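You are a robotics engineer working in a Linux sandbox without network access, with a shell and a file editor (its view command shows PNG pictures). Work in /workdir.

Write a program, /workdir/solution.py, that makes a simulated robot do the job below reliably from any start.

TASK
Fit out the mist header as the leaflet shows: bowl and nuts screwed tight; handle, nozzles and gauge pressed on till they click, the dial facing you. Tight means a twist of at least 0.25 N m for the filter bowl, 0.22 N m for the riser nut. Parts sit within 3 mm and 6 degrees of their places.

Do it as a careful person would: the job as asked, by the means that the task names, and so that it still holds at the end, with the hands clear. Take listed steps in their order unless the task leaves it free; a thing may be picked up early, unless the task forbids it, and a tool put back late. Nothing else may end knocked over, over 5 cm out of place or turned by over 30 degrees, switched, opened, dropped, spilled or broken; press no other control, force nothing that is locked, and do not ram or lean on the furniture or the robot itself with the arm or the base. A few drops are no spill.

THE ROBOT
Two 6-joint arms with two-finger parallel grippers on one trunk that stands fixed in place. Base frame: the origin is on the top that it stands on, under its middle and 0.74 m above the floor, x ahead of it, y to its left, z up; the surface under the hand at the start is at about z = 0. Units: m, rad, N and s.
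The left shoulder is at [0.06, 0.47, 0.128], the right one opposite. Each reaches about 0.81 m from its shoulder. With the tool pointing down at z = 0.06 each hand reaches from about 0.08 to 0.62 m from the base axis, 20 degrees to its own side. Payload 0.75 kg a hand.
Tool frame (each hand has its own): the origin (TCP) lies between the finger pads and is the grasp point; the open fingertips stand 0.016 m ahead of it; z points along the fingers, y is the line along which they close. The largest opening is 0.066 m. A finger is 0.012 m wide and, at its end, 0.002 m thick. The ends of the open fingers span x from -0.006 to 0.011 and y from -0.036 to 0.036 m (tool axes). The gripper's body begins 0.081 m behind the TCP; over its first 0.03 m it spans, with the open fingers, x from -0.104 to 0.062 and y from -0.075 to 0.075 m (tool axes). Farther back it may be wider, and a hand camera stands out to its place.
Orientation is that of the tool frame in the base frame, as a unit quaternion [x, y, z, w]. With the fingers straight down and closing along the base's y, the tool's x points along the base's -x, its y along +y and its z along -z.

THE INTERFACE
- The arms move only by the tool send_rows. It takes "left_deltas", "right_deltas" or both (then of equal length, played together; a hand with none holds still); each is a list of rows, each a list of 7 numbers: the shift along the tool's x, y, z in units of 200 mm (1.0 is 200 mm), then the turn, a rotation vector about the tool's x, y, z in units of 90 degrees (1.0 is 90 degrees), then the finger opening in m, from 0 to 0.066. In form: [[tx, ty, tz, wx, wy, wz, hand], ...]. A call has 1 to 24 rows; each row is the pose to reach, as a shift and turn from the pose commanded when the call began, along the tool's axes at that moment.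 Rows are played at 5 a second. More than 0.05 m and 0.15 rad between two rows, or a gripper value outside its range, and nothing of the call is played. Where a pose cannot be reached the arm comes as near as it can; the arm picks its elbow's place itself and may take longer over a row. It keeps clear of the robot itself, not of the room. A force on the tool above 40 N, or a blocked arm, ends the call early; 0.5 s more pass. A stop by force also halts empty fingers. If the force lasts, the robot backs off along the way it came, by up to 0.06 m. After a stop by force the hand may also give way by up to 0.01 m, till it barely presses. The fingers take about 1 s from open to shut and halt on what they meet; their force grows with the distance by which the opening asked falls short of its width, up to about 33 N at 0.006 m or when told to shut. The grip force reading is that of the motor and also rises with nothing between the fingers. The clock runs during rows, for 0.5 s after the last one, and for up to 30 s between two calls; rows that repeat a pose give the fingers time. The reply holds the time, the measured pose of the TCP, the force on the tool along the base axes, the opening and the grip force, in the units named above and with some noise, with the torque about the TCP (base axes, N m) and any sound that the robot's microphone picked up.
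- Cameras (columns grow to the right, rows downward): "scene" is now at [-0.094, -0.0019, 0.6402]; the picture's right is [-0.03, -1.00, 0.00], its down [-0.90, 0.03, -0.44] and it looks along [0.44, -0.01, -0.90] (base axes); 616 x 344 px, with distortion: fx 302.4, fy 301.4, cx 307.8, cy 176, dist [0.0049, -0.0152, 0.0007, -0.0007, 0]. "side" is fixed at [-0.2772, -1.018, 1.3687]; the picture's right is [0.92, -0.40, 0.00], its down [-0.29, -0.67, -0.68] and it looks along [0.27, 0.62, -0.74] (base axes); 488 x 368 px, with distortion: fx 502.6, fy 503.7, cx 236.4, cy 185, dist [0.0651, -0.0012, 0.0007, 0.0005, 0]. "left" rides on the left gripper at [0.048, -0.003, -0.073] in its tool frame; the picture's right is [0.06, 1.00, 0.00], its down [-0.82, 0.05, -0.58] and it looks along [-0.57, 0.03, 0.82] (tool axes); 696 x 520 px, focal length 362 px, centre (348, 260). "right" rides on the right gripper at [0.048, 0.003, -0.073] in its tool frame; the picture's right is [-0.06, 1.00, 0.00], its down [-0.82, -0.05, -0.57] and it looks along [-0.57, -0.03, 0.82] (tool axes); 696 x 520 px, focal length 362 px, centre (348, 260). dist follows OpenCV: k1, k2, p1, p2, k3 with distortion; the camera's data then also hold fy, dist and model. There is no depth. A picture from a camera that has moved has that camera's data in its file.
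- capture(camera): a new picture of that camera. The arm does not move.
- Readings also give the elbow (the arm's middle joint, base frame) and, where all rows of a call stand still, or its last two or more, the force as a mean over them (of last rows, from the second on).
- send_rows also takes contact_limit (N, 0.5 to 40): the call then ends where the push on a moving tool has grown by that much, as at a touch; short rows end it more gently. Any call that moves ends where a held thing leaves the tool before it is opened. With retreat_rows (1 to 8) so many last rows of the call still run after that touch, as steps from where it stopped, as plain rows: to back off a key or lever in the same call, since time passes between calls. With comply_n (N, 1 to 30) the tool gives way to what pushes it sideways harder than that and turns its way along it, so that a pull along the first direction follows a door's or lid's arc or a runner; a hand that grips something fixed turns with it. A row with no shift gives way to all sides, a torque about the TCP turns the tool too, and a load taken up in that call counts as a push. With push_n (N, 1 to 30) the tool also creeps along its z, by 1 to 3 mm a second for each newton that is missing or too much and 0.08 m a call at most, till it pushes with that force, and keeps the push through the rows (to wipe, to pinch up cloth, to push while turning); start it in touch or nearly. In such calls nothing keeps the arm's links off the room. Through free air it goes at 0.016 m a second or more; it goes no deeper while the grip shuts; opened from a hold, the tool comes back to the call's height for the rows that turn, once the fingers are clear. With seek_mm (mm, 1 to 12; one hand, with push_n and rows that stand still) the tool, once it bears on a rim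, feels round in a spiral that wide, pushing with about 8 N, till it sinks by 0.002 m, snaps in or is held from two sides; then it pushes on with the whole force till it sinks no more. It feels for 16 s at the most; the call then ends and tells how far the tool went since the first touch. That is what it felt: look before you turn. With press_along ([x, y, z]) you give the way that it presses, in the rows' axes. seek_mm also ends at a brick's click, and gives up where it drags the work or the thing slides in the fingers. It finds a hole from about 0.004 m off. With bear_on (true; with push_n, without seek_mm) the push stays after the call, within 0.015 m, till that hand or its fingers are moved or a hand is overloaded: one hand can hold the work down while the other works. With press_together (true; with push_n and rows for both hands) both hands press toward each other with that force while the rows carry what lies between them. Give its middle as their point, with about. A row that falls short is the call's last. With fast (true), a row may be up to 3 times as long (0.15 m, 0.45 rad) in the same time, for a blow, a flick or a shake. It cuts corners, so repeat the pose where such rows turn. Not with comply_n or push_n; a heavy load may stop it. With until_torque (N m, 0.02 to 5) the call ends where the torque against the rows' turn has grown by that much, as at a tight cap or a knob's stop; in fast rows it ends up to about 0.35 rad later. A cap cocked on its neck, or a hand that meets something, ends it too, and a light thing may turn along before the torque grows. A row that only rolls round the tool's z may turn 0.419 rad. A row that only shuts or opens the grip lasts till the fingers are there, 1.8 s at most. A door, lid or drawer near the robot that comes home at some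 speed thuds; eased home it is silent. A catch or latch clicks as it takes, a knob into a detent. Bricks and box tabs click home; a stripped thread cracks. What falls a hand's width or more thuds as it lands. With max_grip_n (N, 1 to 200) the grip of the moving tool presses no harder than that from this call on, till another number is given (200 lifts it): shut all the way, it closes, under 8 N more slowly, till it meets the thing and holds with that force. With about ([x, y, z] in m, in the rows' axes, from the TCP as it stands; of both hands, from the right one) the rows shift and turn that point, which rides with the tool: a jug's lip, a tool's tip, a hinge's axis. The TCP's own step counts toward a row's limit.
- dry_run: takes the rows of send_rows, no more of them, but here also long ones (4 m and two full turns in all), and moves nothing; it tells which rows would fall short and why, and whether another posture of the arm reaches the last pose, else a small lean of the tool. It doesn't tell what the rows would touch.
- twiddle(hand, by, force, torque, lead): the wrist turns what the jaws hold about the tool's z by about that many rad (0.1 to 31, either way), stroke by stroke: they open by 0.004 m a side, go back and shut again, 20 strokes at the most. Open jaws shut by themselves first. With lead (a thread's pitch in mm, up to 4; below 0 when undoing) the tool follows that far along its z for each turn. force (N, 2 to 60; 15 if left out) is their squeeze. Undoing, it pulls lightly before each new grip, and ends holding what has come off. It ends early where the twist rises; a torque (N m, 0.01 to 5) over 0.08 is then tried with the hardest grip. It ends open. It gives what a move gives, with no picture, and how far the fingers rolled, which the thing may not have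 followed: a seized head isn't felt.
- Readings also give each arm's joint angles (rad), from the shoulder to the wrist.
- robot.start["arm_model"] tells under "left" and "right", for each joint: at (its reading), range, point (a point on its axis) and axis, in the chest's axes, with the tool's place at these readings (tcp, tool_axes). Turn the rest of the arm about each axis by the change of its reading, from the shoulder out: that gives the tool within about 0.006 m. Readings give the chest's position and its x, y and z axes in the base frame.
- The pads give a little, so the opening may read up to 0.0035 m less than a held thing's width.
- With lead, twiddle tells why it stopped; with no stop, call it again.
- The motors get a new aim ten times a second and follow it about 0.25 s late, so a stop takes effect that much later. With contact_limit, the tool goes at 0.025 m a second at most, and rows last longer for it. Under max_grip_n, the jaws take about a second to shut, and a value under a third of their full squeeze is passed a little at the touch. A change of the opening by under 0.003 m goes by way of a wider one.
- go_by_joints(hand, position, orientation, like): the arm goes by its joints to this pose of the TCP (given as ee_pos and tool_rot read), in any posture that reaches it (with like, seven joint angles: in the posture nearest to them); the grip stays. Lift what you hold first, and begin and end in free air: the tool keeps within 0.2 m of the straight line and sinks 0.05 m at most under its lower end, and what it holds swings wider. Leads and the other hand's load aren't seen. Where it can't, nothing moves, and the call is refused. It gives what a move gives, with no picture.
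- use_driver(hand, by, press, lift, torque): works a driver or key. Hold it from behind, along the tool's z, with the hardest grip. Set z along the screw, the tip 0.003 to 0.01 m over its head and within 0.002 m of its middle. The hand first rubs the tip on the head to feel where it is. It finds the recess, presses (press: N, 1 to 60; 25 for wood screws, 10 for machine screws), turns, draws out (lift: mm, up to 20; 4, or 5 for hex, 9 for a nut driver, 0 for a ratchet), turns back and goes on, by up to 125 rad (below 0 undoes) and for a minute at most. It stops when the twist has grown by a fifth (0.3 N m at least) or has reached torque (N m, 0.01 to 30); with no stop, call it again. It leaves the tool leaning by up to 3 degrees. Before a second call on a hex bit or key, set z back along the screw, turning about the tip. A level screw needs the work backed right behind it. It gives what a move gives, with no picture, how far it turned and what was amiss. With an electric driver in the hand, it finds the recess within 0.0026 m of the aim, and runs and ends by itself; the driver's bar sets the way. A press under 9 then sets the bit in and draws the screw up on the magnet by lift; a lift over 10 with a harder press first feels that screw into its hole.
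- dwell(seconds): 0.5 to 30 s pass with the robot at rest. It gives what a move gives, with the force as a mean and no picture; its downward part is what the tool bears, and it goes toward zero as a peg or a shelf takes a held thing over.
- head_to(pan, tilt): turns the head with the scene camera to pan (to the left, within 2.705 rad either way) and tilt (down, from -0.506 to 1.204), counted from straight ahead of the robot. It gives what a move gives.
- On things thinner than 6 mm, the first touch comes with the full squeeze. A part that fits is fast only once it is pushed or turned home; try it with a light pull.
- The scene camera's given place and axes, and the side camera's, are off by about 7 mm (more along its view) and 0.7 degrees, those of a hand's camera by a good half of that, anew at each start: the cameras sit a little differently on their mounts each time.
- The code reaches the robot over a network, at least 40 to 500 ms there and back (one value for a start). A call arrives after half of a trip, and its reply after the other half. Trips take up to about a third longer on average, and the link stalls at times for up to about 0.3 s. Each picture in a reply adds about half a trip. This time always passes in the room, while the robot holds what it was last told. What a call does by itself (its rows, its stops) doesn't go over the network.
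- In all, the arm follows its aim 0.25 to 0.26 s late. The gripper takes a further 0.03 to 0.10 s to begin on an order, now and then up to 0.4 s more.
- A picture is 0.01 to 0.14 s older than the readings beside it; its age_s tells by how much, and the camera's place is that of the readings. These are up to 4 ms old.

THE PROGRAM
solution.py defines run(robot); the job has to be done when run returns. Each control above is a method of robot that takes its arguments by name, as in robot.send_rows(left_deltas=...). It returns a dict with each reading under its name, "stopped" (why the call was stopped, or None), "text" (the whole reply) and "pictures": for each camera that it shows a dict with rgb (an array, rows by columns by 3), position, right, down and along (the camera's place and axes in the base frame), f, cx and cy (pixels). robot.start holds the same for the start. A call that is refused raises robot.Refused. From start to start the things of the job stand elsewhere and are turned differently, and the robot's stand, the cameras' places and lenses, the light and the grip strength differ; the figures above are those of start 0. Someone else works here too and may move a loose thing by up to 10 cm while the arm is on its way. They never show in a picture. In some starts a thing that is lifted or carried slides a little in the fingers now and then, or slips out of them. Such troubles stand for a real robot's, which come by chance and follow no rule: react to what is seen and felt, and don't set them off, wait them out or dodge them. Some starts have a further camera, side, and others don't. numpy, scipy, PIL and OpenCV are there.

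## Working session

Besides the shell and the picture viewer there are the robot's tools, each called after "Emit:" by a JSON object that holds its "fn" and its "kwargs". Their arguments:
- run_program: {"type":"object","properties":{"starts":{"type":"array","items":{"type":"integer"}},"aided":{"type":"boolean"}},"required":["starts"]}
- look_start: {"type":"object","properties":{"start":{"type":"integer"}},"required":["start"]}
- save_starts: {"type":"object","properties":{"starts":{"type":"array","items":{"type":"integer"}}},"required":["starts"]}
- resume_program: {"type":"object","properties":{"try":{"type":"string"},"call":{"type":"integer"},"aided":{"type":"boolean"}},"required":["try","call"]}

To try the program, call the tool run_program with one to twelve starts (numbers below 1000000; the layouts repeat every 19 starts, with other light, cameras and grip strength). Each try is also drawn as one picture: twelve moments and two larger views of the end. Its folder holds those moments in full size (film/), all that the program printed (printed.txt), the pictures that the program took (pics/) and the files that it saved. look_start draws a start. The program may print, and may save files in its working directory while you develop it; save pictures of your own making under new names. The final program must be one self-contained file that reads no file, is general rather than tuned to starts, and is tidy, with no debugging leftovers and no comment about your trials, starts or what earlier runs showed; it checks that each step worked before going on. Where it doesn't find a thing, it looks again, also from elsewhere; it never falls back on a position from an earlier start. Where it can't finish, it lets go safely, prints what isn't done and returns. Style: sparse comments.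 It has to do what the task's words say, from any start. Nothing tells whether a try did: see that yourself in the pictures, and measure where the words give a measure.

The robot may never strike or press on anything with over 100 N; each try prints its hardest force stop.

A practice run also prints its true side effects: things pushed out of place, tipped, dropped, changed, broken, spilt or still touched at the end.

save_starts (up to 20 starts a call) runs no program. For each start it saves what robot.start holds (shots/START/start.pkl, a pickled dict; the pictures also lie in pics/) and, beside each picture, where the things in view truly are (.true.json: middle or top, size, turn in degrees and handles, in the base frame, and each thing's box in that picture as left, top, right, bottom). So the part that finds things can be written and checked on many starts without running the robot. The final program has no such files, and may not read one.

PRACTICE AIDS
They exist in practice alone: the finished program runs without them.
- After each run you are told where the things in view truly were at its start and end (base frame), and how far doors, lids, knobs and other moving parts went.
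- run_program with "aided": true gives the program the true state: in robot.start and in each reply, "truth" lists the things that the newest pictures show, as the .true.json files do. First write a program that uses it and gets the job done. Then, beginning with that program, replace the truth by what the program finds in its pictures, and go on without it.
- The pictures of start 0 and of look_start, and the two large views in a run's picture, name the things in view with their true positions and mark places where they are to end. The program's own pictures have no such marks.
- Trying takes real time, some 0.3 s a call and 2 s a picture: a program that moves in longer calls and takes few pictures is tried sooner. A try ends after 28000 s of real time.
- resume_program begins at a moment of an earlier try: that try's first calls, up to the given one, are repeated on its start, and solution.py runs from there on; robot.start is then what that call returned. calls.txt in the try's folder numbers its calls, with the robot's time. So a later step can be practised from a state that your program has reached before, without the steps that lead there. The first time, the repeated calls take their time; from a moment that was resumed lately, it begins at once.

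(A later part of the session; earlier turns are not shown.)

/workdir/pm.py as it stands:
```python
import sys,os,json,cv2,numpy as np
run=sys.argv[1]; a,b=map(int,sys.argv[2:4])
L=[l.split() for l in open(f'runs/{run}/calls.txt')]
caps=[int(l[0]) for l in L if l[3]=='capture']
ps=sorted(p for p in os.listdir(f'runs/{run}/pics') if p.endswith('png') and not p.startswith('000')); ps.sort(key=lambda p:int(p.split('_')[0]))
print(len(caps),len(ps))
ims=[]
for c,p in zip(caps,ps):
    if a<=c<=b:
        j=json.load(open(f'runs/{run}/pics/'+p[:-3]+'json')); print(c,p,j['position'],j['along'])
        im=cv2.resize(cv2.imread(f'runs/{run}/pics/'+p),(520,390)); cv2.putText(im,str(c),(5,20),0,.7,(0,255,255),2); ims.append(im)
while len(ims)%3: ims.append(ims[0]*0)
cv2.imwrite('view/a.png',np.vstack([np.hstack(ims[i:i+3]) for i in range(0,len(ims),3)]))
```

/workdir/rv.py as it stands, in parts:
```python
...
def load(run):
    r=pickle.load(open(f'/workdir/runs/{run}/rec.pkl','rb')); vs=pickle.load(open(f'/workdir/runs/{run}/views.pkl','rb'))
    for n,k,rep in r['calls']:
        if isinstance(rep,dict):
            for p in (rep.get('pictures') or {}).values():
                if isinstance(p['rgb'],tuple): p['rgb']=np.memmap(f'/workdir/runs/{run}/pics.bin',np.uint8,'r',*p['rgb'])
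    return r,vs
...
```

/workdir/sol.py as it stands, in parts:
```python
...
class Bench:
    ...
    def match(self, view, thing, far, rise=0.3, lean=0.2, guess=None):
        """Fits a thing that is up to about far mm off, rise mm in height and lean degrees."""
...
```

```bash
cd /workdir && python3 - <<'E'
import pickle,numpy as np
np.set_printoptions(precision=4,suppress=True,linewidth=200)
d=pickle.load(open('runs/028_start123/rec.pkl','rb'))
for i,(n,k,r) in enumerate(d['calls'],1):
    if n!='capture' and (42<=i<=50 or 70<=i<=78 or 100<=i<=104 or 128<=i<=135):
        print(i,n,len(k.get('left_deltas',[])),'t%.1f'%r['time'],np.array(r['left_ee_pos']),'gap',r['left_finger_gap'],'F',r['left_finger_force'],r['left_force'],[l for l in r['text'].split('\n') if 'heard' in l or 'slid' in l])
E
python3 pm.py 028_start123 74 108 | head -3
```

```text
43 go_by_joints 0 t111.7 [0.2247 0.1165 0.1044] gap 0.066 F 0.1 [-0.5, -1.5, 1.7] []
44 send_rows 9 t114.2 [0.2248 0.1166 0.0546] gap 0.066 F 0.1 [-0.8, -1.0, 1.7] []
45 send_rows 1 t115.8 [0.225  0.1166 0.0539] gap 0.0488 F 23.1 [-0.2, 0.0, 3.3] []
46 send_rows 4 t117.2 [0.2245 0.1176 0.0835] gap 0.0488 F 23.1 [0.3, 0.1, -3.5] []
48 send_rows 2 t119.3 [0.2244 0.118  0.0932] gap 0.0488 F 22.5 [0.4, 0.4, -4.3] []
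49 send_rows 7 t121.4 [0.2237 0.1167 0.0916] gap 0.0488 F 23.3 [-3.6, 5.0, -1.0] []
50 send_rows 1 t122.3 [0.2238 0.1167 0.0915] gap 0.0658 F 0.1 [-3.1, 4.5, -0.7] []
70 send_rows 9 t160.3 [0.2037 0.1406 0.0536] gap 0.0658 F 0.1 [-0.8, -1.0, 1.8] []
71 go_by_joints 0 t161.1 [0.2042 0.1405 0.0548] gap 0.0658 F 0.0 [-0.1, -0.9, -2.7] []
72 send_rows 1 t162.8 [0.2046 0.1394 0.0557] gap 0.049 F 23.0 [-0.2, -0.4, 0.6] []
73 send_rows 4 t164.2 [0.2039 0.1396 0.0851] gap 0.049 F 22.8 [0.2, 0.1, -3.3] []
75 send_rows 19 t170.2 [0.4384 0.1027 0.2131] gap 0.0481 F 22.8 [1.3, -0.9, 0.8] []
76 go_by_joints 0 t170.9 [0.4388 0.1023 0.2131] gap 0.0481 F 22.6 [1.9, -2.0, 1.5] []
78 go_by_joints 0 t174.7 [0.4377 0.1029 0.2131] gap 0.0481 F 22.7 [-3.8, 3.3, -3.4] []
100 send_rows 9 t221.7 [0.257  0.3915 0.0536] gap 0.0646 F 0.1 [-0.3, 0.1, 1.8] []
101 send_rows 1 t223.3 [0.2566 0.3916 0.0523] gap 0.0476 F 23.1 [2.0, -1.0, 6.8] []
102 send_rows 4 t224.7 [0.256  0.3923 0.082 ] gap 0.0483 F 10.5 [-0.2, 0.3, -3.4] []
104 go_by_joints 0 t226.3 [0.2569 0.3919 0.0826] gap 0.0476 F 23.0 [0.8, -0.9, -0.3] []
128 send_rows 9 t268.4 [0.2767 0.4116 0.0537] gap 0.0644 F 0.1 [1.3, -0.3, 2.6] []
129 send_rows 1 t270.0 [0.276  0.4116 0.0529] gap 0.049 F 23.0 [1.4, -1.1, 5.4] []
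130 send_rows 4 t271.4 [0.2766 0.4106 0.0836] gap 0.049 F 23.1 [-0.2, 0.0, -2.9] []
132 send_rows 24 t280.1 [0.379  0.291  0.2679] gap 0.049 F 23.2 [-3.5, 3.2, -2.9] []
133 send_rows 19 t284.5 [0.4393 0.1048 0.208 ] gap 0.049 F 23.0 [0.4, -0.6, 1.5] []
134 go_by_joints 0 t285.2 [0.4396 0.1045 0.2053] gap 0.049 F 22.9 [-3.4, 2.4, -2.3] []
31 31
74 092_left.png [0.156, 0.1664, 0.1511] [0.5894, -0.3227, -0.7406]
77 095_left.png [0.3841, 0.116, 0.2777] [0.6682, -0.169, -0.7246]
```

View /workdir/view/a.png

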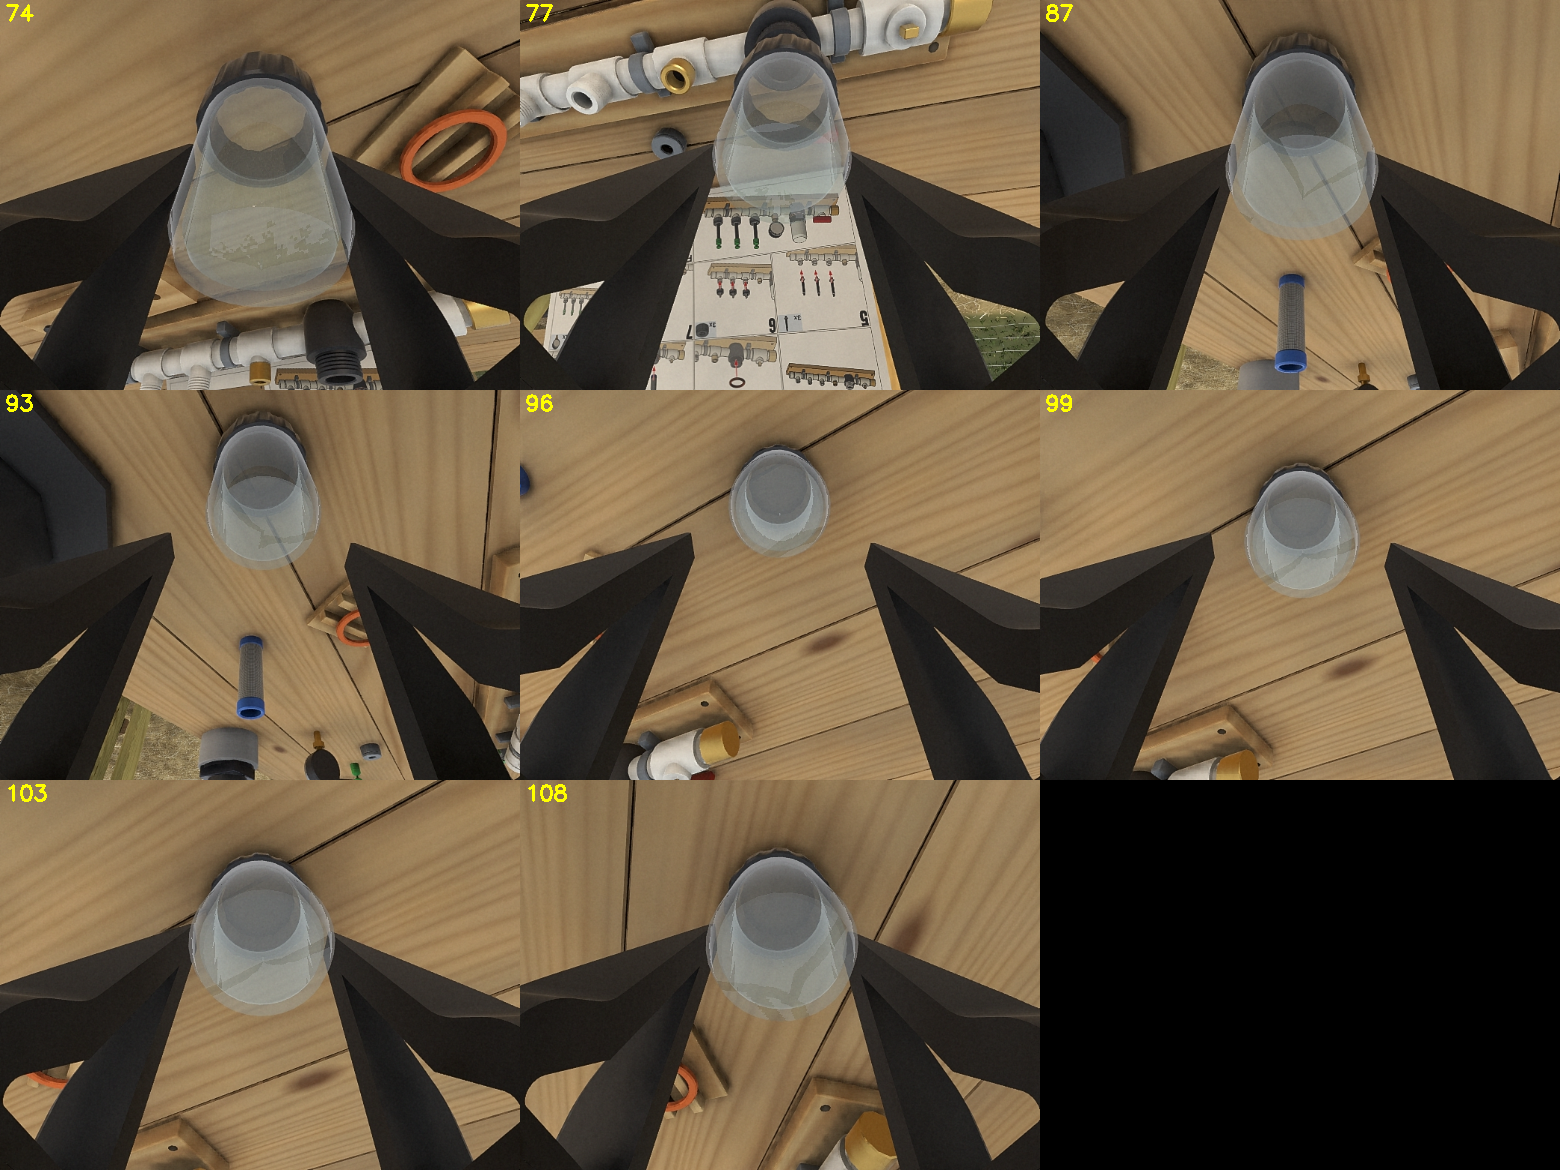

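```bash
cd /workdir && ls runs | cut -d_ -f1 | uniq -c | tr '\n' ' '; echo; grep -h -c . runs/0*/log.txt | wc -l; grep "TROUBLE" runs/0{1[2-9],2[0-6]}_*/log.txt | cut -c1-130 | head -50; python3 - <<'E'
import glob,re
for f in sorted(glob.glob('/workdir/runs/0*/log.txt')):
    for l in open(f):
        m=re.match(r'\[(\d+) \d+\] load (\w+) \S+ \S+ \[(.*?)\]',l)
        if m:
            v=[float(x) for x in m.group(3).split()]
            if abs(v[2])>4 or m.group(2)=='False': print(f[14:28],l[:150].strip())
E
```

```text
      3 016       4 017       8 018      10 019      10 020       1 021       1 022      10 023       1 024      10 025       1 026      10 027      10 028 
55
runs/016_start10/log.txt:[641 1193] !!! TROUBLE the fingers didn't get round the gauge
runs/016_start10/log.txt:[694 1267] !!! TROUBLE a move was refused (row 1 steps farther than a row can; nothing moved)
runs/016_start10/log.txt:[704 1283] !!! TROUBLE the gauge didn't stay where it was set down
runs/016_start2/log.txt:[475 936] !!! TROUBLE a move was refused (row 1 steps farther than a row can; nothing moved)
runs/016_start2/log.txt:[513 1040] !!! TROUBLE no nut was found
runs/016_start2/log.txt:[551 1145] !!! TROUBLE no nut was found
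runs/016_start2/log.txt:[589 1248] !!! TROUBLE no nut was found
runs/016_start6/log.txt:[146 220] !!! TROUBLE the seal didn't go on
runs/016_start6/log.txt:[161 246] !!! TROUBLE the fingers didn't get round the seal
runs/016_start6/log.txt:[169 257] !!! TROUBLE the fingers didn't get round the seal
runs/016_start6/log.txt:[177 268] !!! TROUBLE the fingers didn't get round the seal
runs/017_start13/log.txt:[27 77] !!! TROUBLE stopped in row 9 (left hand): the force on the tool passed its limit at 45 N (the rea
runs/017_start13/log.txt:[34 89] !!! TROUBLE the seal isn't where it was
runs/017_start13/log.txt:[44 110] !!! TROUBLE the seal isn't where it was
runs/017_start13/log.txt:[54 133] !!! TROUBLE the seal isn't where it was
runs/017_start13/log.txt:[93 235] !!! TROUBLE no seal was found
runs/017_start2/log.txt:[845 1547] !!! TROUBLE the fingers didn't get round the gauge
runs/017_start2/log.txt:[921 1674] !!! TROUBLE the gauge didn't go on
runs/017_start2/log.txt:[933 1702] !!! TROUBLE the gauge didn't stay where it was set down
runs/017_start2/log.txt:[944 1728] !!! TROUBLE the gauge isn't where it was
runs/017_start2/log.txt:[955 1755] !!! TROUBLE the gauge isn't where it was
runs/017_start2/log.txt:[966 1780] !!! TROUBLE the gauge isn't where it was
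runs/017_start3/log.txt:[27 79] !!! TROUBLE stopped in row 9 (left hand): the force on the tool passed its limit at 45 N (the read
runs/017_start3/log.txt:[32 88] !!! TROUBLE the seal isn't where it was
runs/017_start3/log.txt:[794 1420] !!! TROUBLE there is no way there
runs/017_start3/log.txt:[796 1424] !!! TROUBLE there is no way there
runs/017_start3/log.txt:[798 1428] !!! TROUBLE there is no way there
runs/017_start3/log.txt:[799 1431] !!! TROUBLE there is no way there
runs/017_start3/log.txt:[800 1433] !!! TROUBLE there is no way there
runs/017_start3/log.txt:[801 1436] !!! TROUBLE there is no way there
runs/017_start3/log.txt:[802 1438] !!! TROUBLE there is no way there
runs/017_start6/log.txt:[67 143] !!! TROUBLE the bowl isn't where it was
runs/017_start6/log.txt:[71 152] !!! TROUBLE the bowl isn't where it was
runs/018_start40/log.txt:[77 148] !!! TROUBLE the gauge isn't where it was
runs/018_start43/log.txt:[80 139] !!! TROUBLE the gauge isn't in the fingers as it should be
runs/018_start43/log.txt:[91 155] !!! TROUBLE the gauge didn't stay where it was set down
runs/018_start47/log.txt:[42 97] !!! TROUBLE the handle isn't where it was
runs/018_start47/log.txt:[102 198] !!! TROUBLE the gauge isn't in the fingers as it should be
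runs/018_start47/log.txt:[130 261] !!! TROUBLE the gauge can't be put on as it is held
runs/018_start47/log.txt:[137 284] !!! TROUBLE the gauge isn't in the fingers as it should be
runs/018_start47/log.txt:[142 294] !!! TROUBLE the gauge isn't in the fingers as it should be
runs/018_start50/log.txt:[82 182] !!! TROUBLE the gauge can't be put on as it is held
runs/018_start50/log.txt:[202 381] !!! TROUBLE the gauge didn't go on
runs/018_start50/log.txt:[213 402] !!! TROUBLE the gauge didn't stay where it was set down
runs/018_start50/log.txt:[267 544] !!! TROUBLE no gauge was found
runs/018_start50/log.txt:[320 682] !!! TROUBLE no gauge was found
runs/018_start50/log.txt:[373 820] !!! TROUBLE no gauge was found
runs/018_start50/log.txt:[426 959] !!! TROUBLE no gauge was found
runs/018_start50/log.txt:[480 1099] !!! TROUBLE no gauge was found
runs/018_start52/log.txt:[103 196] !!! TROUBLE the gauge isn't in the fingers as it should be
017_start2/log [207 407] load True 0.50/93 0.90/174 [ 0.   0.2 -5.  -0.2  0.2  0. ] gap 10.8 TRUE [ 281. -239.] z38 tilt0 yaw-90.0 is [ 275.2 -234.9   37.8]
017_start2/log [925 1689] load True 0.46/101 0.57/131 [-0.4  0.  -4.2 -0.1  0.3  0.2] gap 23.2 TRUE [222. 120.] z14 tilt30 yaw31.0 is [227.6 128.1  21.1]
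017_start3/log [166 340] load True 0.60/107 0.89/166 [ 0.7 -0.8 -5.1  0.7  0.5 -0. ] gap 10.6 TRUE [336.  11.] z39 tilt1 yaw-91.0 is [332.7  12.6  37.9]
017_start6/log [197 406] load True 0.43/63 0.88/141 [ 1.7 -0.2 -8.2  0.2 -0.1  0. ] gap 10.5 TRUE [ 175. -119.] z37 tilt1 yaw-102.0 is [ 176.5 -134.    39.5]
018_start43/lo [80 139] load False 0.39/154 0.38/152 [0. 0. 0. 0. 0. 0.] gap 48.6 TRUE [139.   8.] z29 tilt0 yaw-164.0 is [140.5  17.4  29.3]
018_start47/lo [102 198] load False 0.40/121 0.40/122 [0. 0. 0. 0. 0. 0.] gap 48.3 TRUE [439.  25.] z77 tilt2 yaw-89.0 is [448.8  19.9  79.7]
018_start47/lo [137 284] load False 0.28/75 0.36/124 [0. 0. 0. 0. 0. 0.] gap 46.4 TRUE [333. 419.] z14 tilt2 yaw150.0 is [347.1 415.2  13.1]
018_start47/lo [142 294] load False 0.28/77 0.35/124 [0. 0. 0. 0. 0. 0.] gap 46.4 TRUE [335. 422.] z15 tilt2 yaw61.0 is [348.1 416.6  14.1]
018_start50/lo [82 182] load True 0.10/27 0.64/156 [-3.6 -0.2 -6.7  0.1 -3.7  0.2] gap 46.0 TRUE [390. -25.] z90 tilt2 yaw-90.0 is [388.3 -19.1  92.3]
018_start52/lo [103 196] load False 0.38/134 0.40/141 [0. 0. 0. 0. 0. 0.] gap 47.9 TRUE [223.  12.] z12 tilt1 yaw-89.0 is [229.4   6.7  11.5]
019_start68/lo [1003 1569] load False 1.00/9 1.00/9 [0. 0. 0. 0. 0. 0.] gap 18.2 TRUE [439.  30.] z170 tilt1 yaw82.0 is [450.7  35.  170.3]
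019_start71/lo [722 1224] load True 0.50/35 0.96/127 [-0.8 -0.3 -5.9  1.2 -9.4  0.1] gap 17.7 TRUE [ 381. -114.] z30 tilt0 yaw157.0 is [ 374.1 -123.3   34.7]
023_start77/lo [48 121] load True 0.11/37 0.91/301 [ 0.7  0.1  6.3 -0.5  0.2 -0. ] gap 51.0 TRUE [339. 206.] z86 tilt1 yaw-60.0 is [321.8 209.7  87. ]
023_start77/lo [731 1396] load True 0.01/4 0.89/275 [ 3.2  1.8  5.  -1.9  1.8  0.5] gap 48.6 TRUE [218. -43.] z7 tilt3 yaw-150.0 is [204.  -37.6   8.3]
028_start123/l [77 171] load False 0.25/93 0.30/110 [0. 0. 0. 0. 0. 0.] gap 48.1 TRUE [440. 106.] z123 tilt2 yaw124.0 is [441.7 104.1 156.8]
028_start123/l [87 201] load False 0.19/80 0.73/264 [0. 0. 0. 0. 0. 0.] gap 47.6 TRUE [256. 397.] z0 tilt0 yaw15.0 is [253.9 392.8  22.8]
028_start123/l [103 225] load False 0.15/58 0.26/100 [0. 0. 0. 0. 0. 0.] gap 48.3 TRUE [253. 398.] z0 tilt1 yaw14.0 is [254.  394.8  29.7]
028_start123/l [108 233] load False 0.19/72 0.32/118 [0. 0. 0. 0. 0. 0.] gap 47.8 TRUE [325. 372.] z0 tilt0 yaw-31.0 is [324.9 366.9  24.9]
028_start123/l [115 250] load False 0.24/90 0.73/239 [0. 0. 0. 0. 0. 0.] gap 47.6 TRUE [278. 414.] z0 tilt0 yaw134.0 is [277.  415.6  18.5]
```

```bash
cd /workdir && grep -l "slipped out" runs/*/log.txt runs/*/printed.txt; grep -v "settle" runs/028_start120/log.txt | sed -n '/DROP/,$p' | cut -c1-200 | head -30; echo ----; grep -v "settle" runs/028_start118/log.txt | sed -n '/DROP/,$p' | cut -c1-200 | head -6; echo ---;  grep -v "settle" runs/028_start119/log.txt | sed -n '/DROP/,$p' | cut -c1-200 | head -6; python3 pm.py 028_start117 81 128 | head -1
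```

```text
runs/019_start60/log.txt
runs/019_start60/printed.txt
[71 166] DROP at [ 418.4 -162.6   80. ]
[72 167] !!! TROUBLE the part slipped (drill)
[79 179] found nozzle(373,-258) missing []
[83 190] found nozzle(367,-257) missing []
[83 190] === MOVE nozzle right x None from [ 367.2 -256.5    8.8] to [  60. -208.    0.] tilt 56 yaw -136
[91 237] check nozzle True kept 0.64/75 [-0.4  0.6 -0.2  0.   0.   0. ] [ 367.6 -256.1    8.6]
[97 243] load True 0.54/63 0.54/64 [ 0.1  0.1 -0.3  0.   0.2 -0. ] gap 17.6 TRUE [ 373. -243.] z28 tilt90 yaw134.0 is [ 367.6 -256.1   39.1]
[101 258] load True 0.49/57 0.45/60 [ 0.  -0.2  0.  -0.1  0.1  0.1] gap 17.6 TRUE [  54. -212.] z12 tilt0 yaw142.0 is [  59.5 -208.7   13.3]
[103 261]   down [-1.9  1.1  4. ] foot 1.0 [-1.8 -2.1 14. ]
[107 265] === MOVE nozzle right x 50 from [  59.5 -207.1    0.7] to False tilt -0 yaw -90
[114 288] check nozzle True kept 0.91/84 [-1.1  0.6 -0.1  0.   0.   0. ] [  59.3 -209.1    0.6]
[119 294] load True 1.00/76 1.00/77 [-0.6 -0.  -0.2  0.2 -0.2  0. ] gap 17.8 TRUE [  53. -211.] z29 tilt0 yaw142.0 is [  59.9 -209.4   29.4]
[123 302] self True 0.94/505 [-0.1  0.4 -0.1 -0.1 -0.1  0. ]
[123 302] load True 1.00/76 1.00/75 [ 0.2  0.  -0.2 -0.1  0.1 -0. ] gap 17.8 TRUE [290.  -2.] z176 tilt0 yaw52.0 is [298.8  -4.  175.6]
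[125 305] self True 0.92/499 [ 0.1 -0.3 -0.   0.1 -0.1 -0. ]
[125 305] load True 0.99/74 0.99/74 [ 0.1 -0.  -0.1  0.  -0.   0. ] gap 17.8 TRUE [291.   0.] z167 tilt1 yaw52.0 is [299.3  -2.3 167.3]
[130 313]   down [-0.2  0.6  3.5] foot 158.0 [ 5.7 10.   5. ]
[131 314]   press foot 156.5 [2.4 3.4 7.1]
[132 315]   press foot 155.7 [3.7 7.7 8.3]
[133 316]   press foot 153.3 [2.  3.4 9.9]
[134 316]   < send_rows {} None ['heard: snap']
[134 316]   press foot 150.7 [ 2.8  4.2 12.5]
[135 317]   press foot 150.6 [ 1.9  5.3 13.5]
[136 318]   press foot 150.4 [-0.4 -0.6 12. ]
[137 319]   press foot 150.4 [ 1.4  2.8 17.8]
[141 323] self True 0.92/521 [ 0.1  0.3  0.  -0.1  0.1  0.1]
[141 323] confirm nozzle 0.98/95 [ 0.4  0.5  0.   1.  -0.2  0. ] TRUE [290.   0.] z151 tilt1 yaw53.0
[144 334] cpu 116.79112394 mem 192 wall {'go_by_joints': 90, 'send_rows': 460, 'head_to': 4, 'capture': 55}
----
[51 134] DROP at [398.5 150.6  80.9]
[52 136]   < send_rows {} None ['heard: thud']
[52 136] !!! TROUBLE the part slipped (drill)
[60 150] check nozzle False kept 1.00/10 [0. 0. 0. 0. 0. 0.] [402.2  41.3  -0.1]
[60 150] found gauge(408,121) missing []
[64 169] found gauge(492,110) missing []
---
[45 132] DROP at [ 282.7 -323.9   75.3]
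[46 134] !!! TROUBLE the part slipped (drill)
[53 145] found riser(306,-308) missing []
[57 158] found riser(292,-304) missing []
[57 158] !!! TROUBLE there is no room to take the riser
[60 170] !!! TROUBLE there is no room to take the riser
51 51
```

View /workdir/view/a.png

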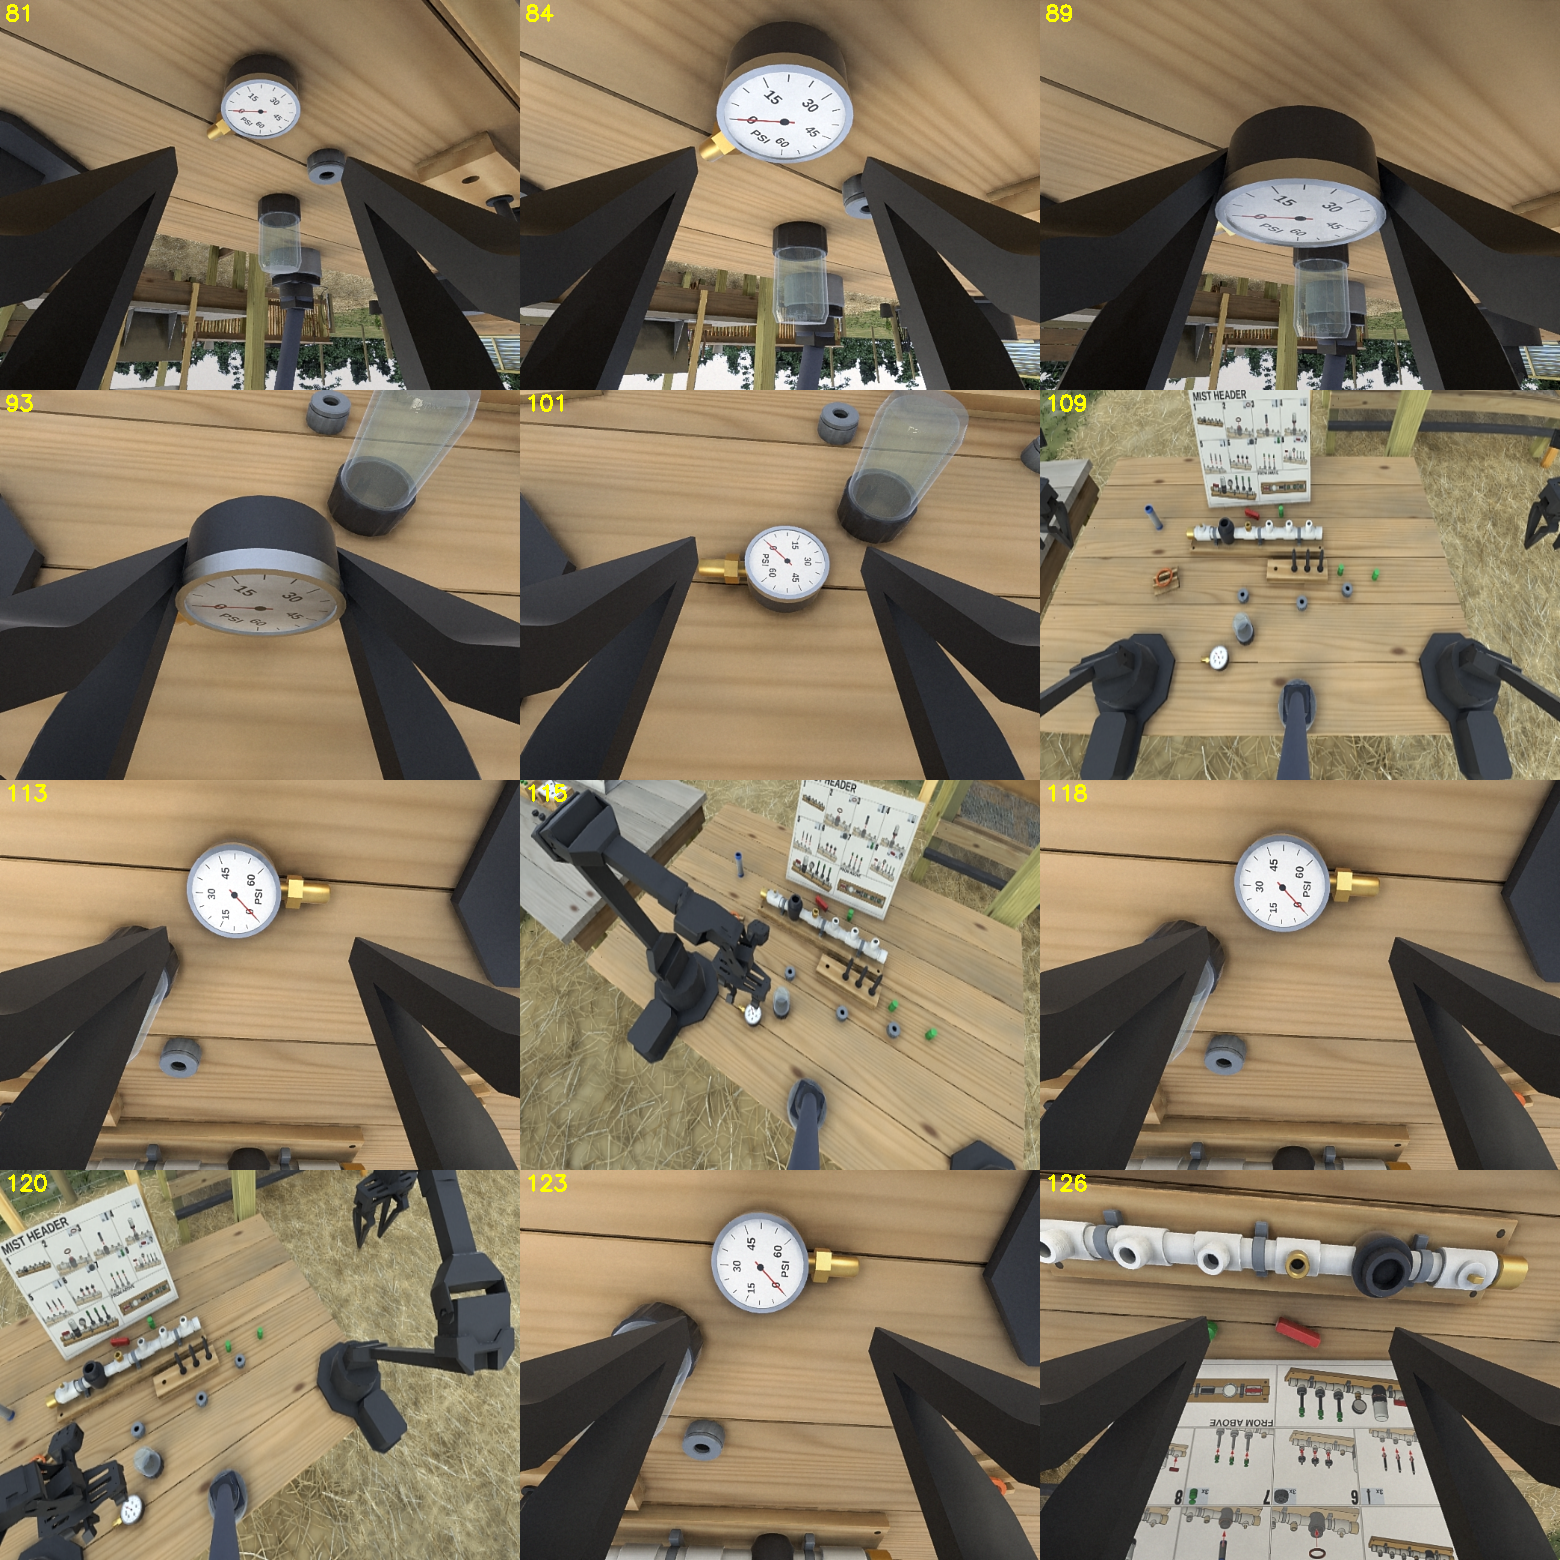

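```bash
cd /workdir && grep -B12 -A14 "slipped out" runs/019_start60/log.txt | grep -v settle | cut -c1-200; python3 - <<'E'
import pickle,glob,numpy as np
# grip force dips while holding, in logged runs
for f in sorted(glob.glob('/workdir/runs/0*/rec.pkl')):
    if f[14:17]<'016': continue
    try: d=pickle.load(open(f,'rb'))
    except Exception: continue
    out=[];prev={}
    for i,(n,k,r) in enumerate(d['calls'],1):
        if n not in('send_rows','go_by_joints') or not isinstance(r,dict): continue
        for h in('left','right'):
            g,F=r[h+'_finger_gap'],r[h+'_finger_force']
            if n=='send_rows' and h+'_deltas' in k: prev[h,'o']=k[h+'_deltas'][-1][6]
            if prev.get((h,'o'))==0 and h in prev and prev[h][1]>15 and (F<.8*prev[h][1] or g<prev[h][0]-.0007): out.append((i,round(prev[h][0]*1e3,1),round(g*1e3,1),F))
            prev[h]=(g,F) if prev.get((h,'o'))==0 else (g,0)
    if out: print(f[14:27],len(d['calls']),out[:8])
E
```

```text
[16 36] self True 0.80/406 [ 1.6 -0.1 -0.2 -0.2  0.3 -0. ]
[19 42] self True 0.83/454 [ 1.7 -0.   0.1  0.1  0.   0. ]
[19 42] mount True 0.97/170 [-0.9  0.2 -6.6  0.1  0.2 -0.1]
[25 59] self True 0.91/257 [ 5.8  4.1  2.6  0.2  0.4 -1. ]
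[28 65] self True 0.90/542 [ 0.  -0.2 -0.1 -0.   0.4  0. ]
[28 65] check riser False kept 1.00/70 [0. 0. 0. 0. 0. 0.] [341.6  15.3   8. ]
[31 71] self True 0.92/294 [-0.4 -0.3  0.  -0.2  0.   0. ]
[31 71] === MOVE seal left x -105 from [318.3 467.4  18. ] to False tilt -0 yaw 180
[40 94] check seal True kept 0.80/285 [ 0.   0.6 -0.   0.   0.  -0. ] [319.5 460.   17.9]
[45 99] load True 0.73/251 0.74/253 [-0.7  0.1  0.2  0.  -0.6  0. ] gap 51.2 TRUE [313. 456.] z48 tilt0 yaw-74.0 is [321.  459.   47.4]
[46 104]   < send_rows {} stopped in row 16 (left hand): the held thing left the tool; the commanded pose is now the measured one ['stopped in row 16 (left hand): the held thing left the tool; the com
[46 104] !!! TROUBLE the seal slipped out of the fingers
[93 204] check nut False kept 0.35/31 [0. 0. 0. 0. 0. 0.] [245.4 -14.3   0. ]
[100 220] !!! TROUBLE no seal was found
[112 240] check nozzle False kept 0.93/14 [0. 0. 0. 0. 0. 0.] [552.2  69.8  -0.2]
[148 323] check nut False kept 0.42/37 [0. 0. 0. 0. 0. 0.] [245.9 -13.7   0.1]
[155 340] !!! TROUBLE no seal was found
[203 442] check nut False kept 0.39/34 [0. 0. 0. 0. 0. 0.] [245.2 -14.1   0.1]
[210 458] !!! TROUBLE no seal was found
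[216 471] cpu 41.313474523 mem 209 wall {'go_by_joints': 65, 'send_rows': 307, 'head_to': 14, 'capture': 50}
018_start43/r 134 [(127, 48.6, 47.3, 19.1), (128, 47.3, 45.9, 20.8)]
018_start44/r 101 [(95, 47.2, 46.1, 21.9)]
018_start47/r 188 [(126, 48.6, 47.4, 28.6), (133, 47.4, 46.4, 32.7)]
018_start50/r 480 [(79, 48.1, 46.0, 29.6)]
019_start60/r 216 [(46, 51.2, 2.0, 0.0)]
019_start68/r 1112 [(1042, 17.8, 17.0, 20.5)]
020_start76/r 746 [(474, 34.9, 34.0, 20.5)]
020_start81/r 711 [(356, 34.8, 33.8, 28.8)]
020_start85/r 1190 [(729, 34.7, 33.8, 32.1)]
023_start85/r 792 [(393, 34.6, 33.8, 31.6)]
023_start87/r 883 [(261, 34.7, 33.9, 31.4)]
023_start90/r 828 [(270, 34.9, 34.0, 20.7)]
028_start123/ 156 [(75, 49.0, 48.1, 22.8), (102, 47.6, 48.3, 10.5)]
```

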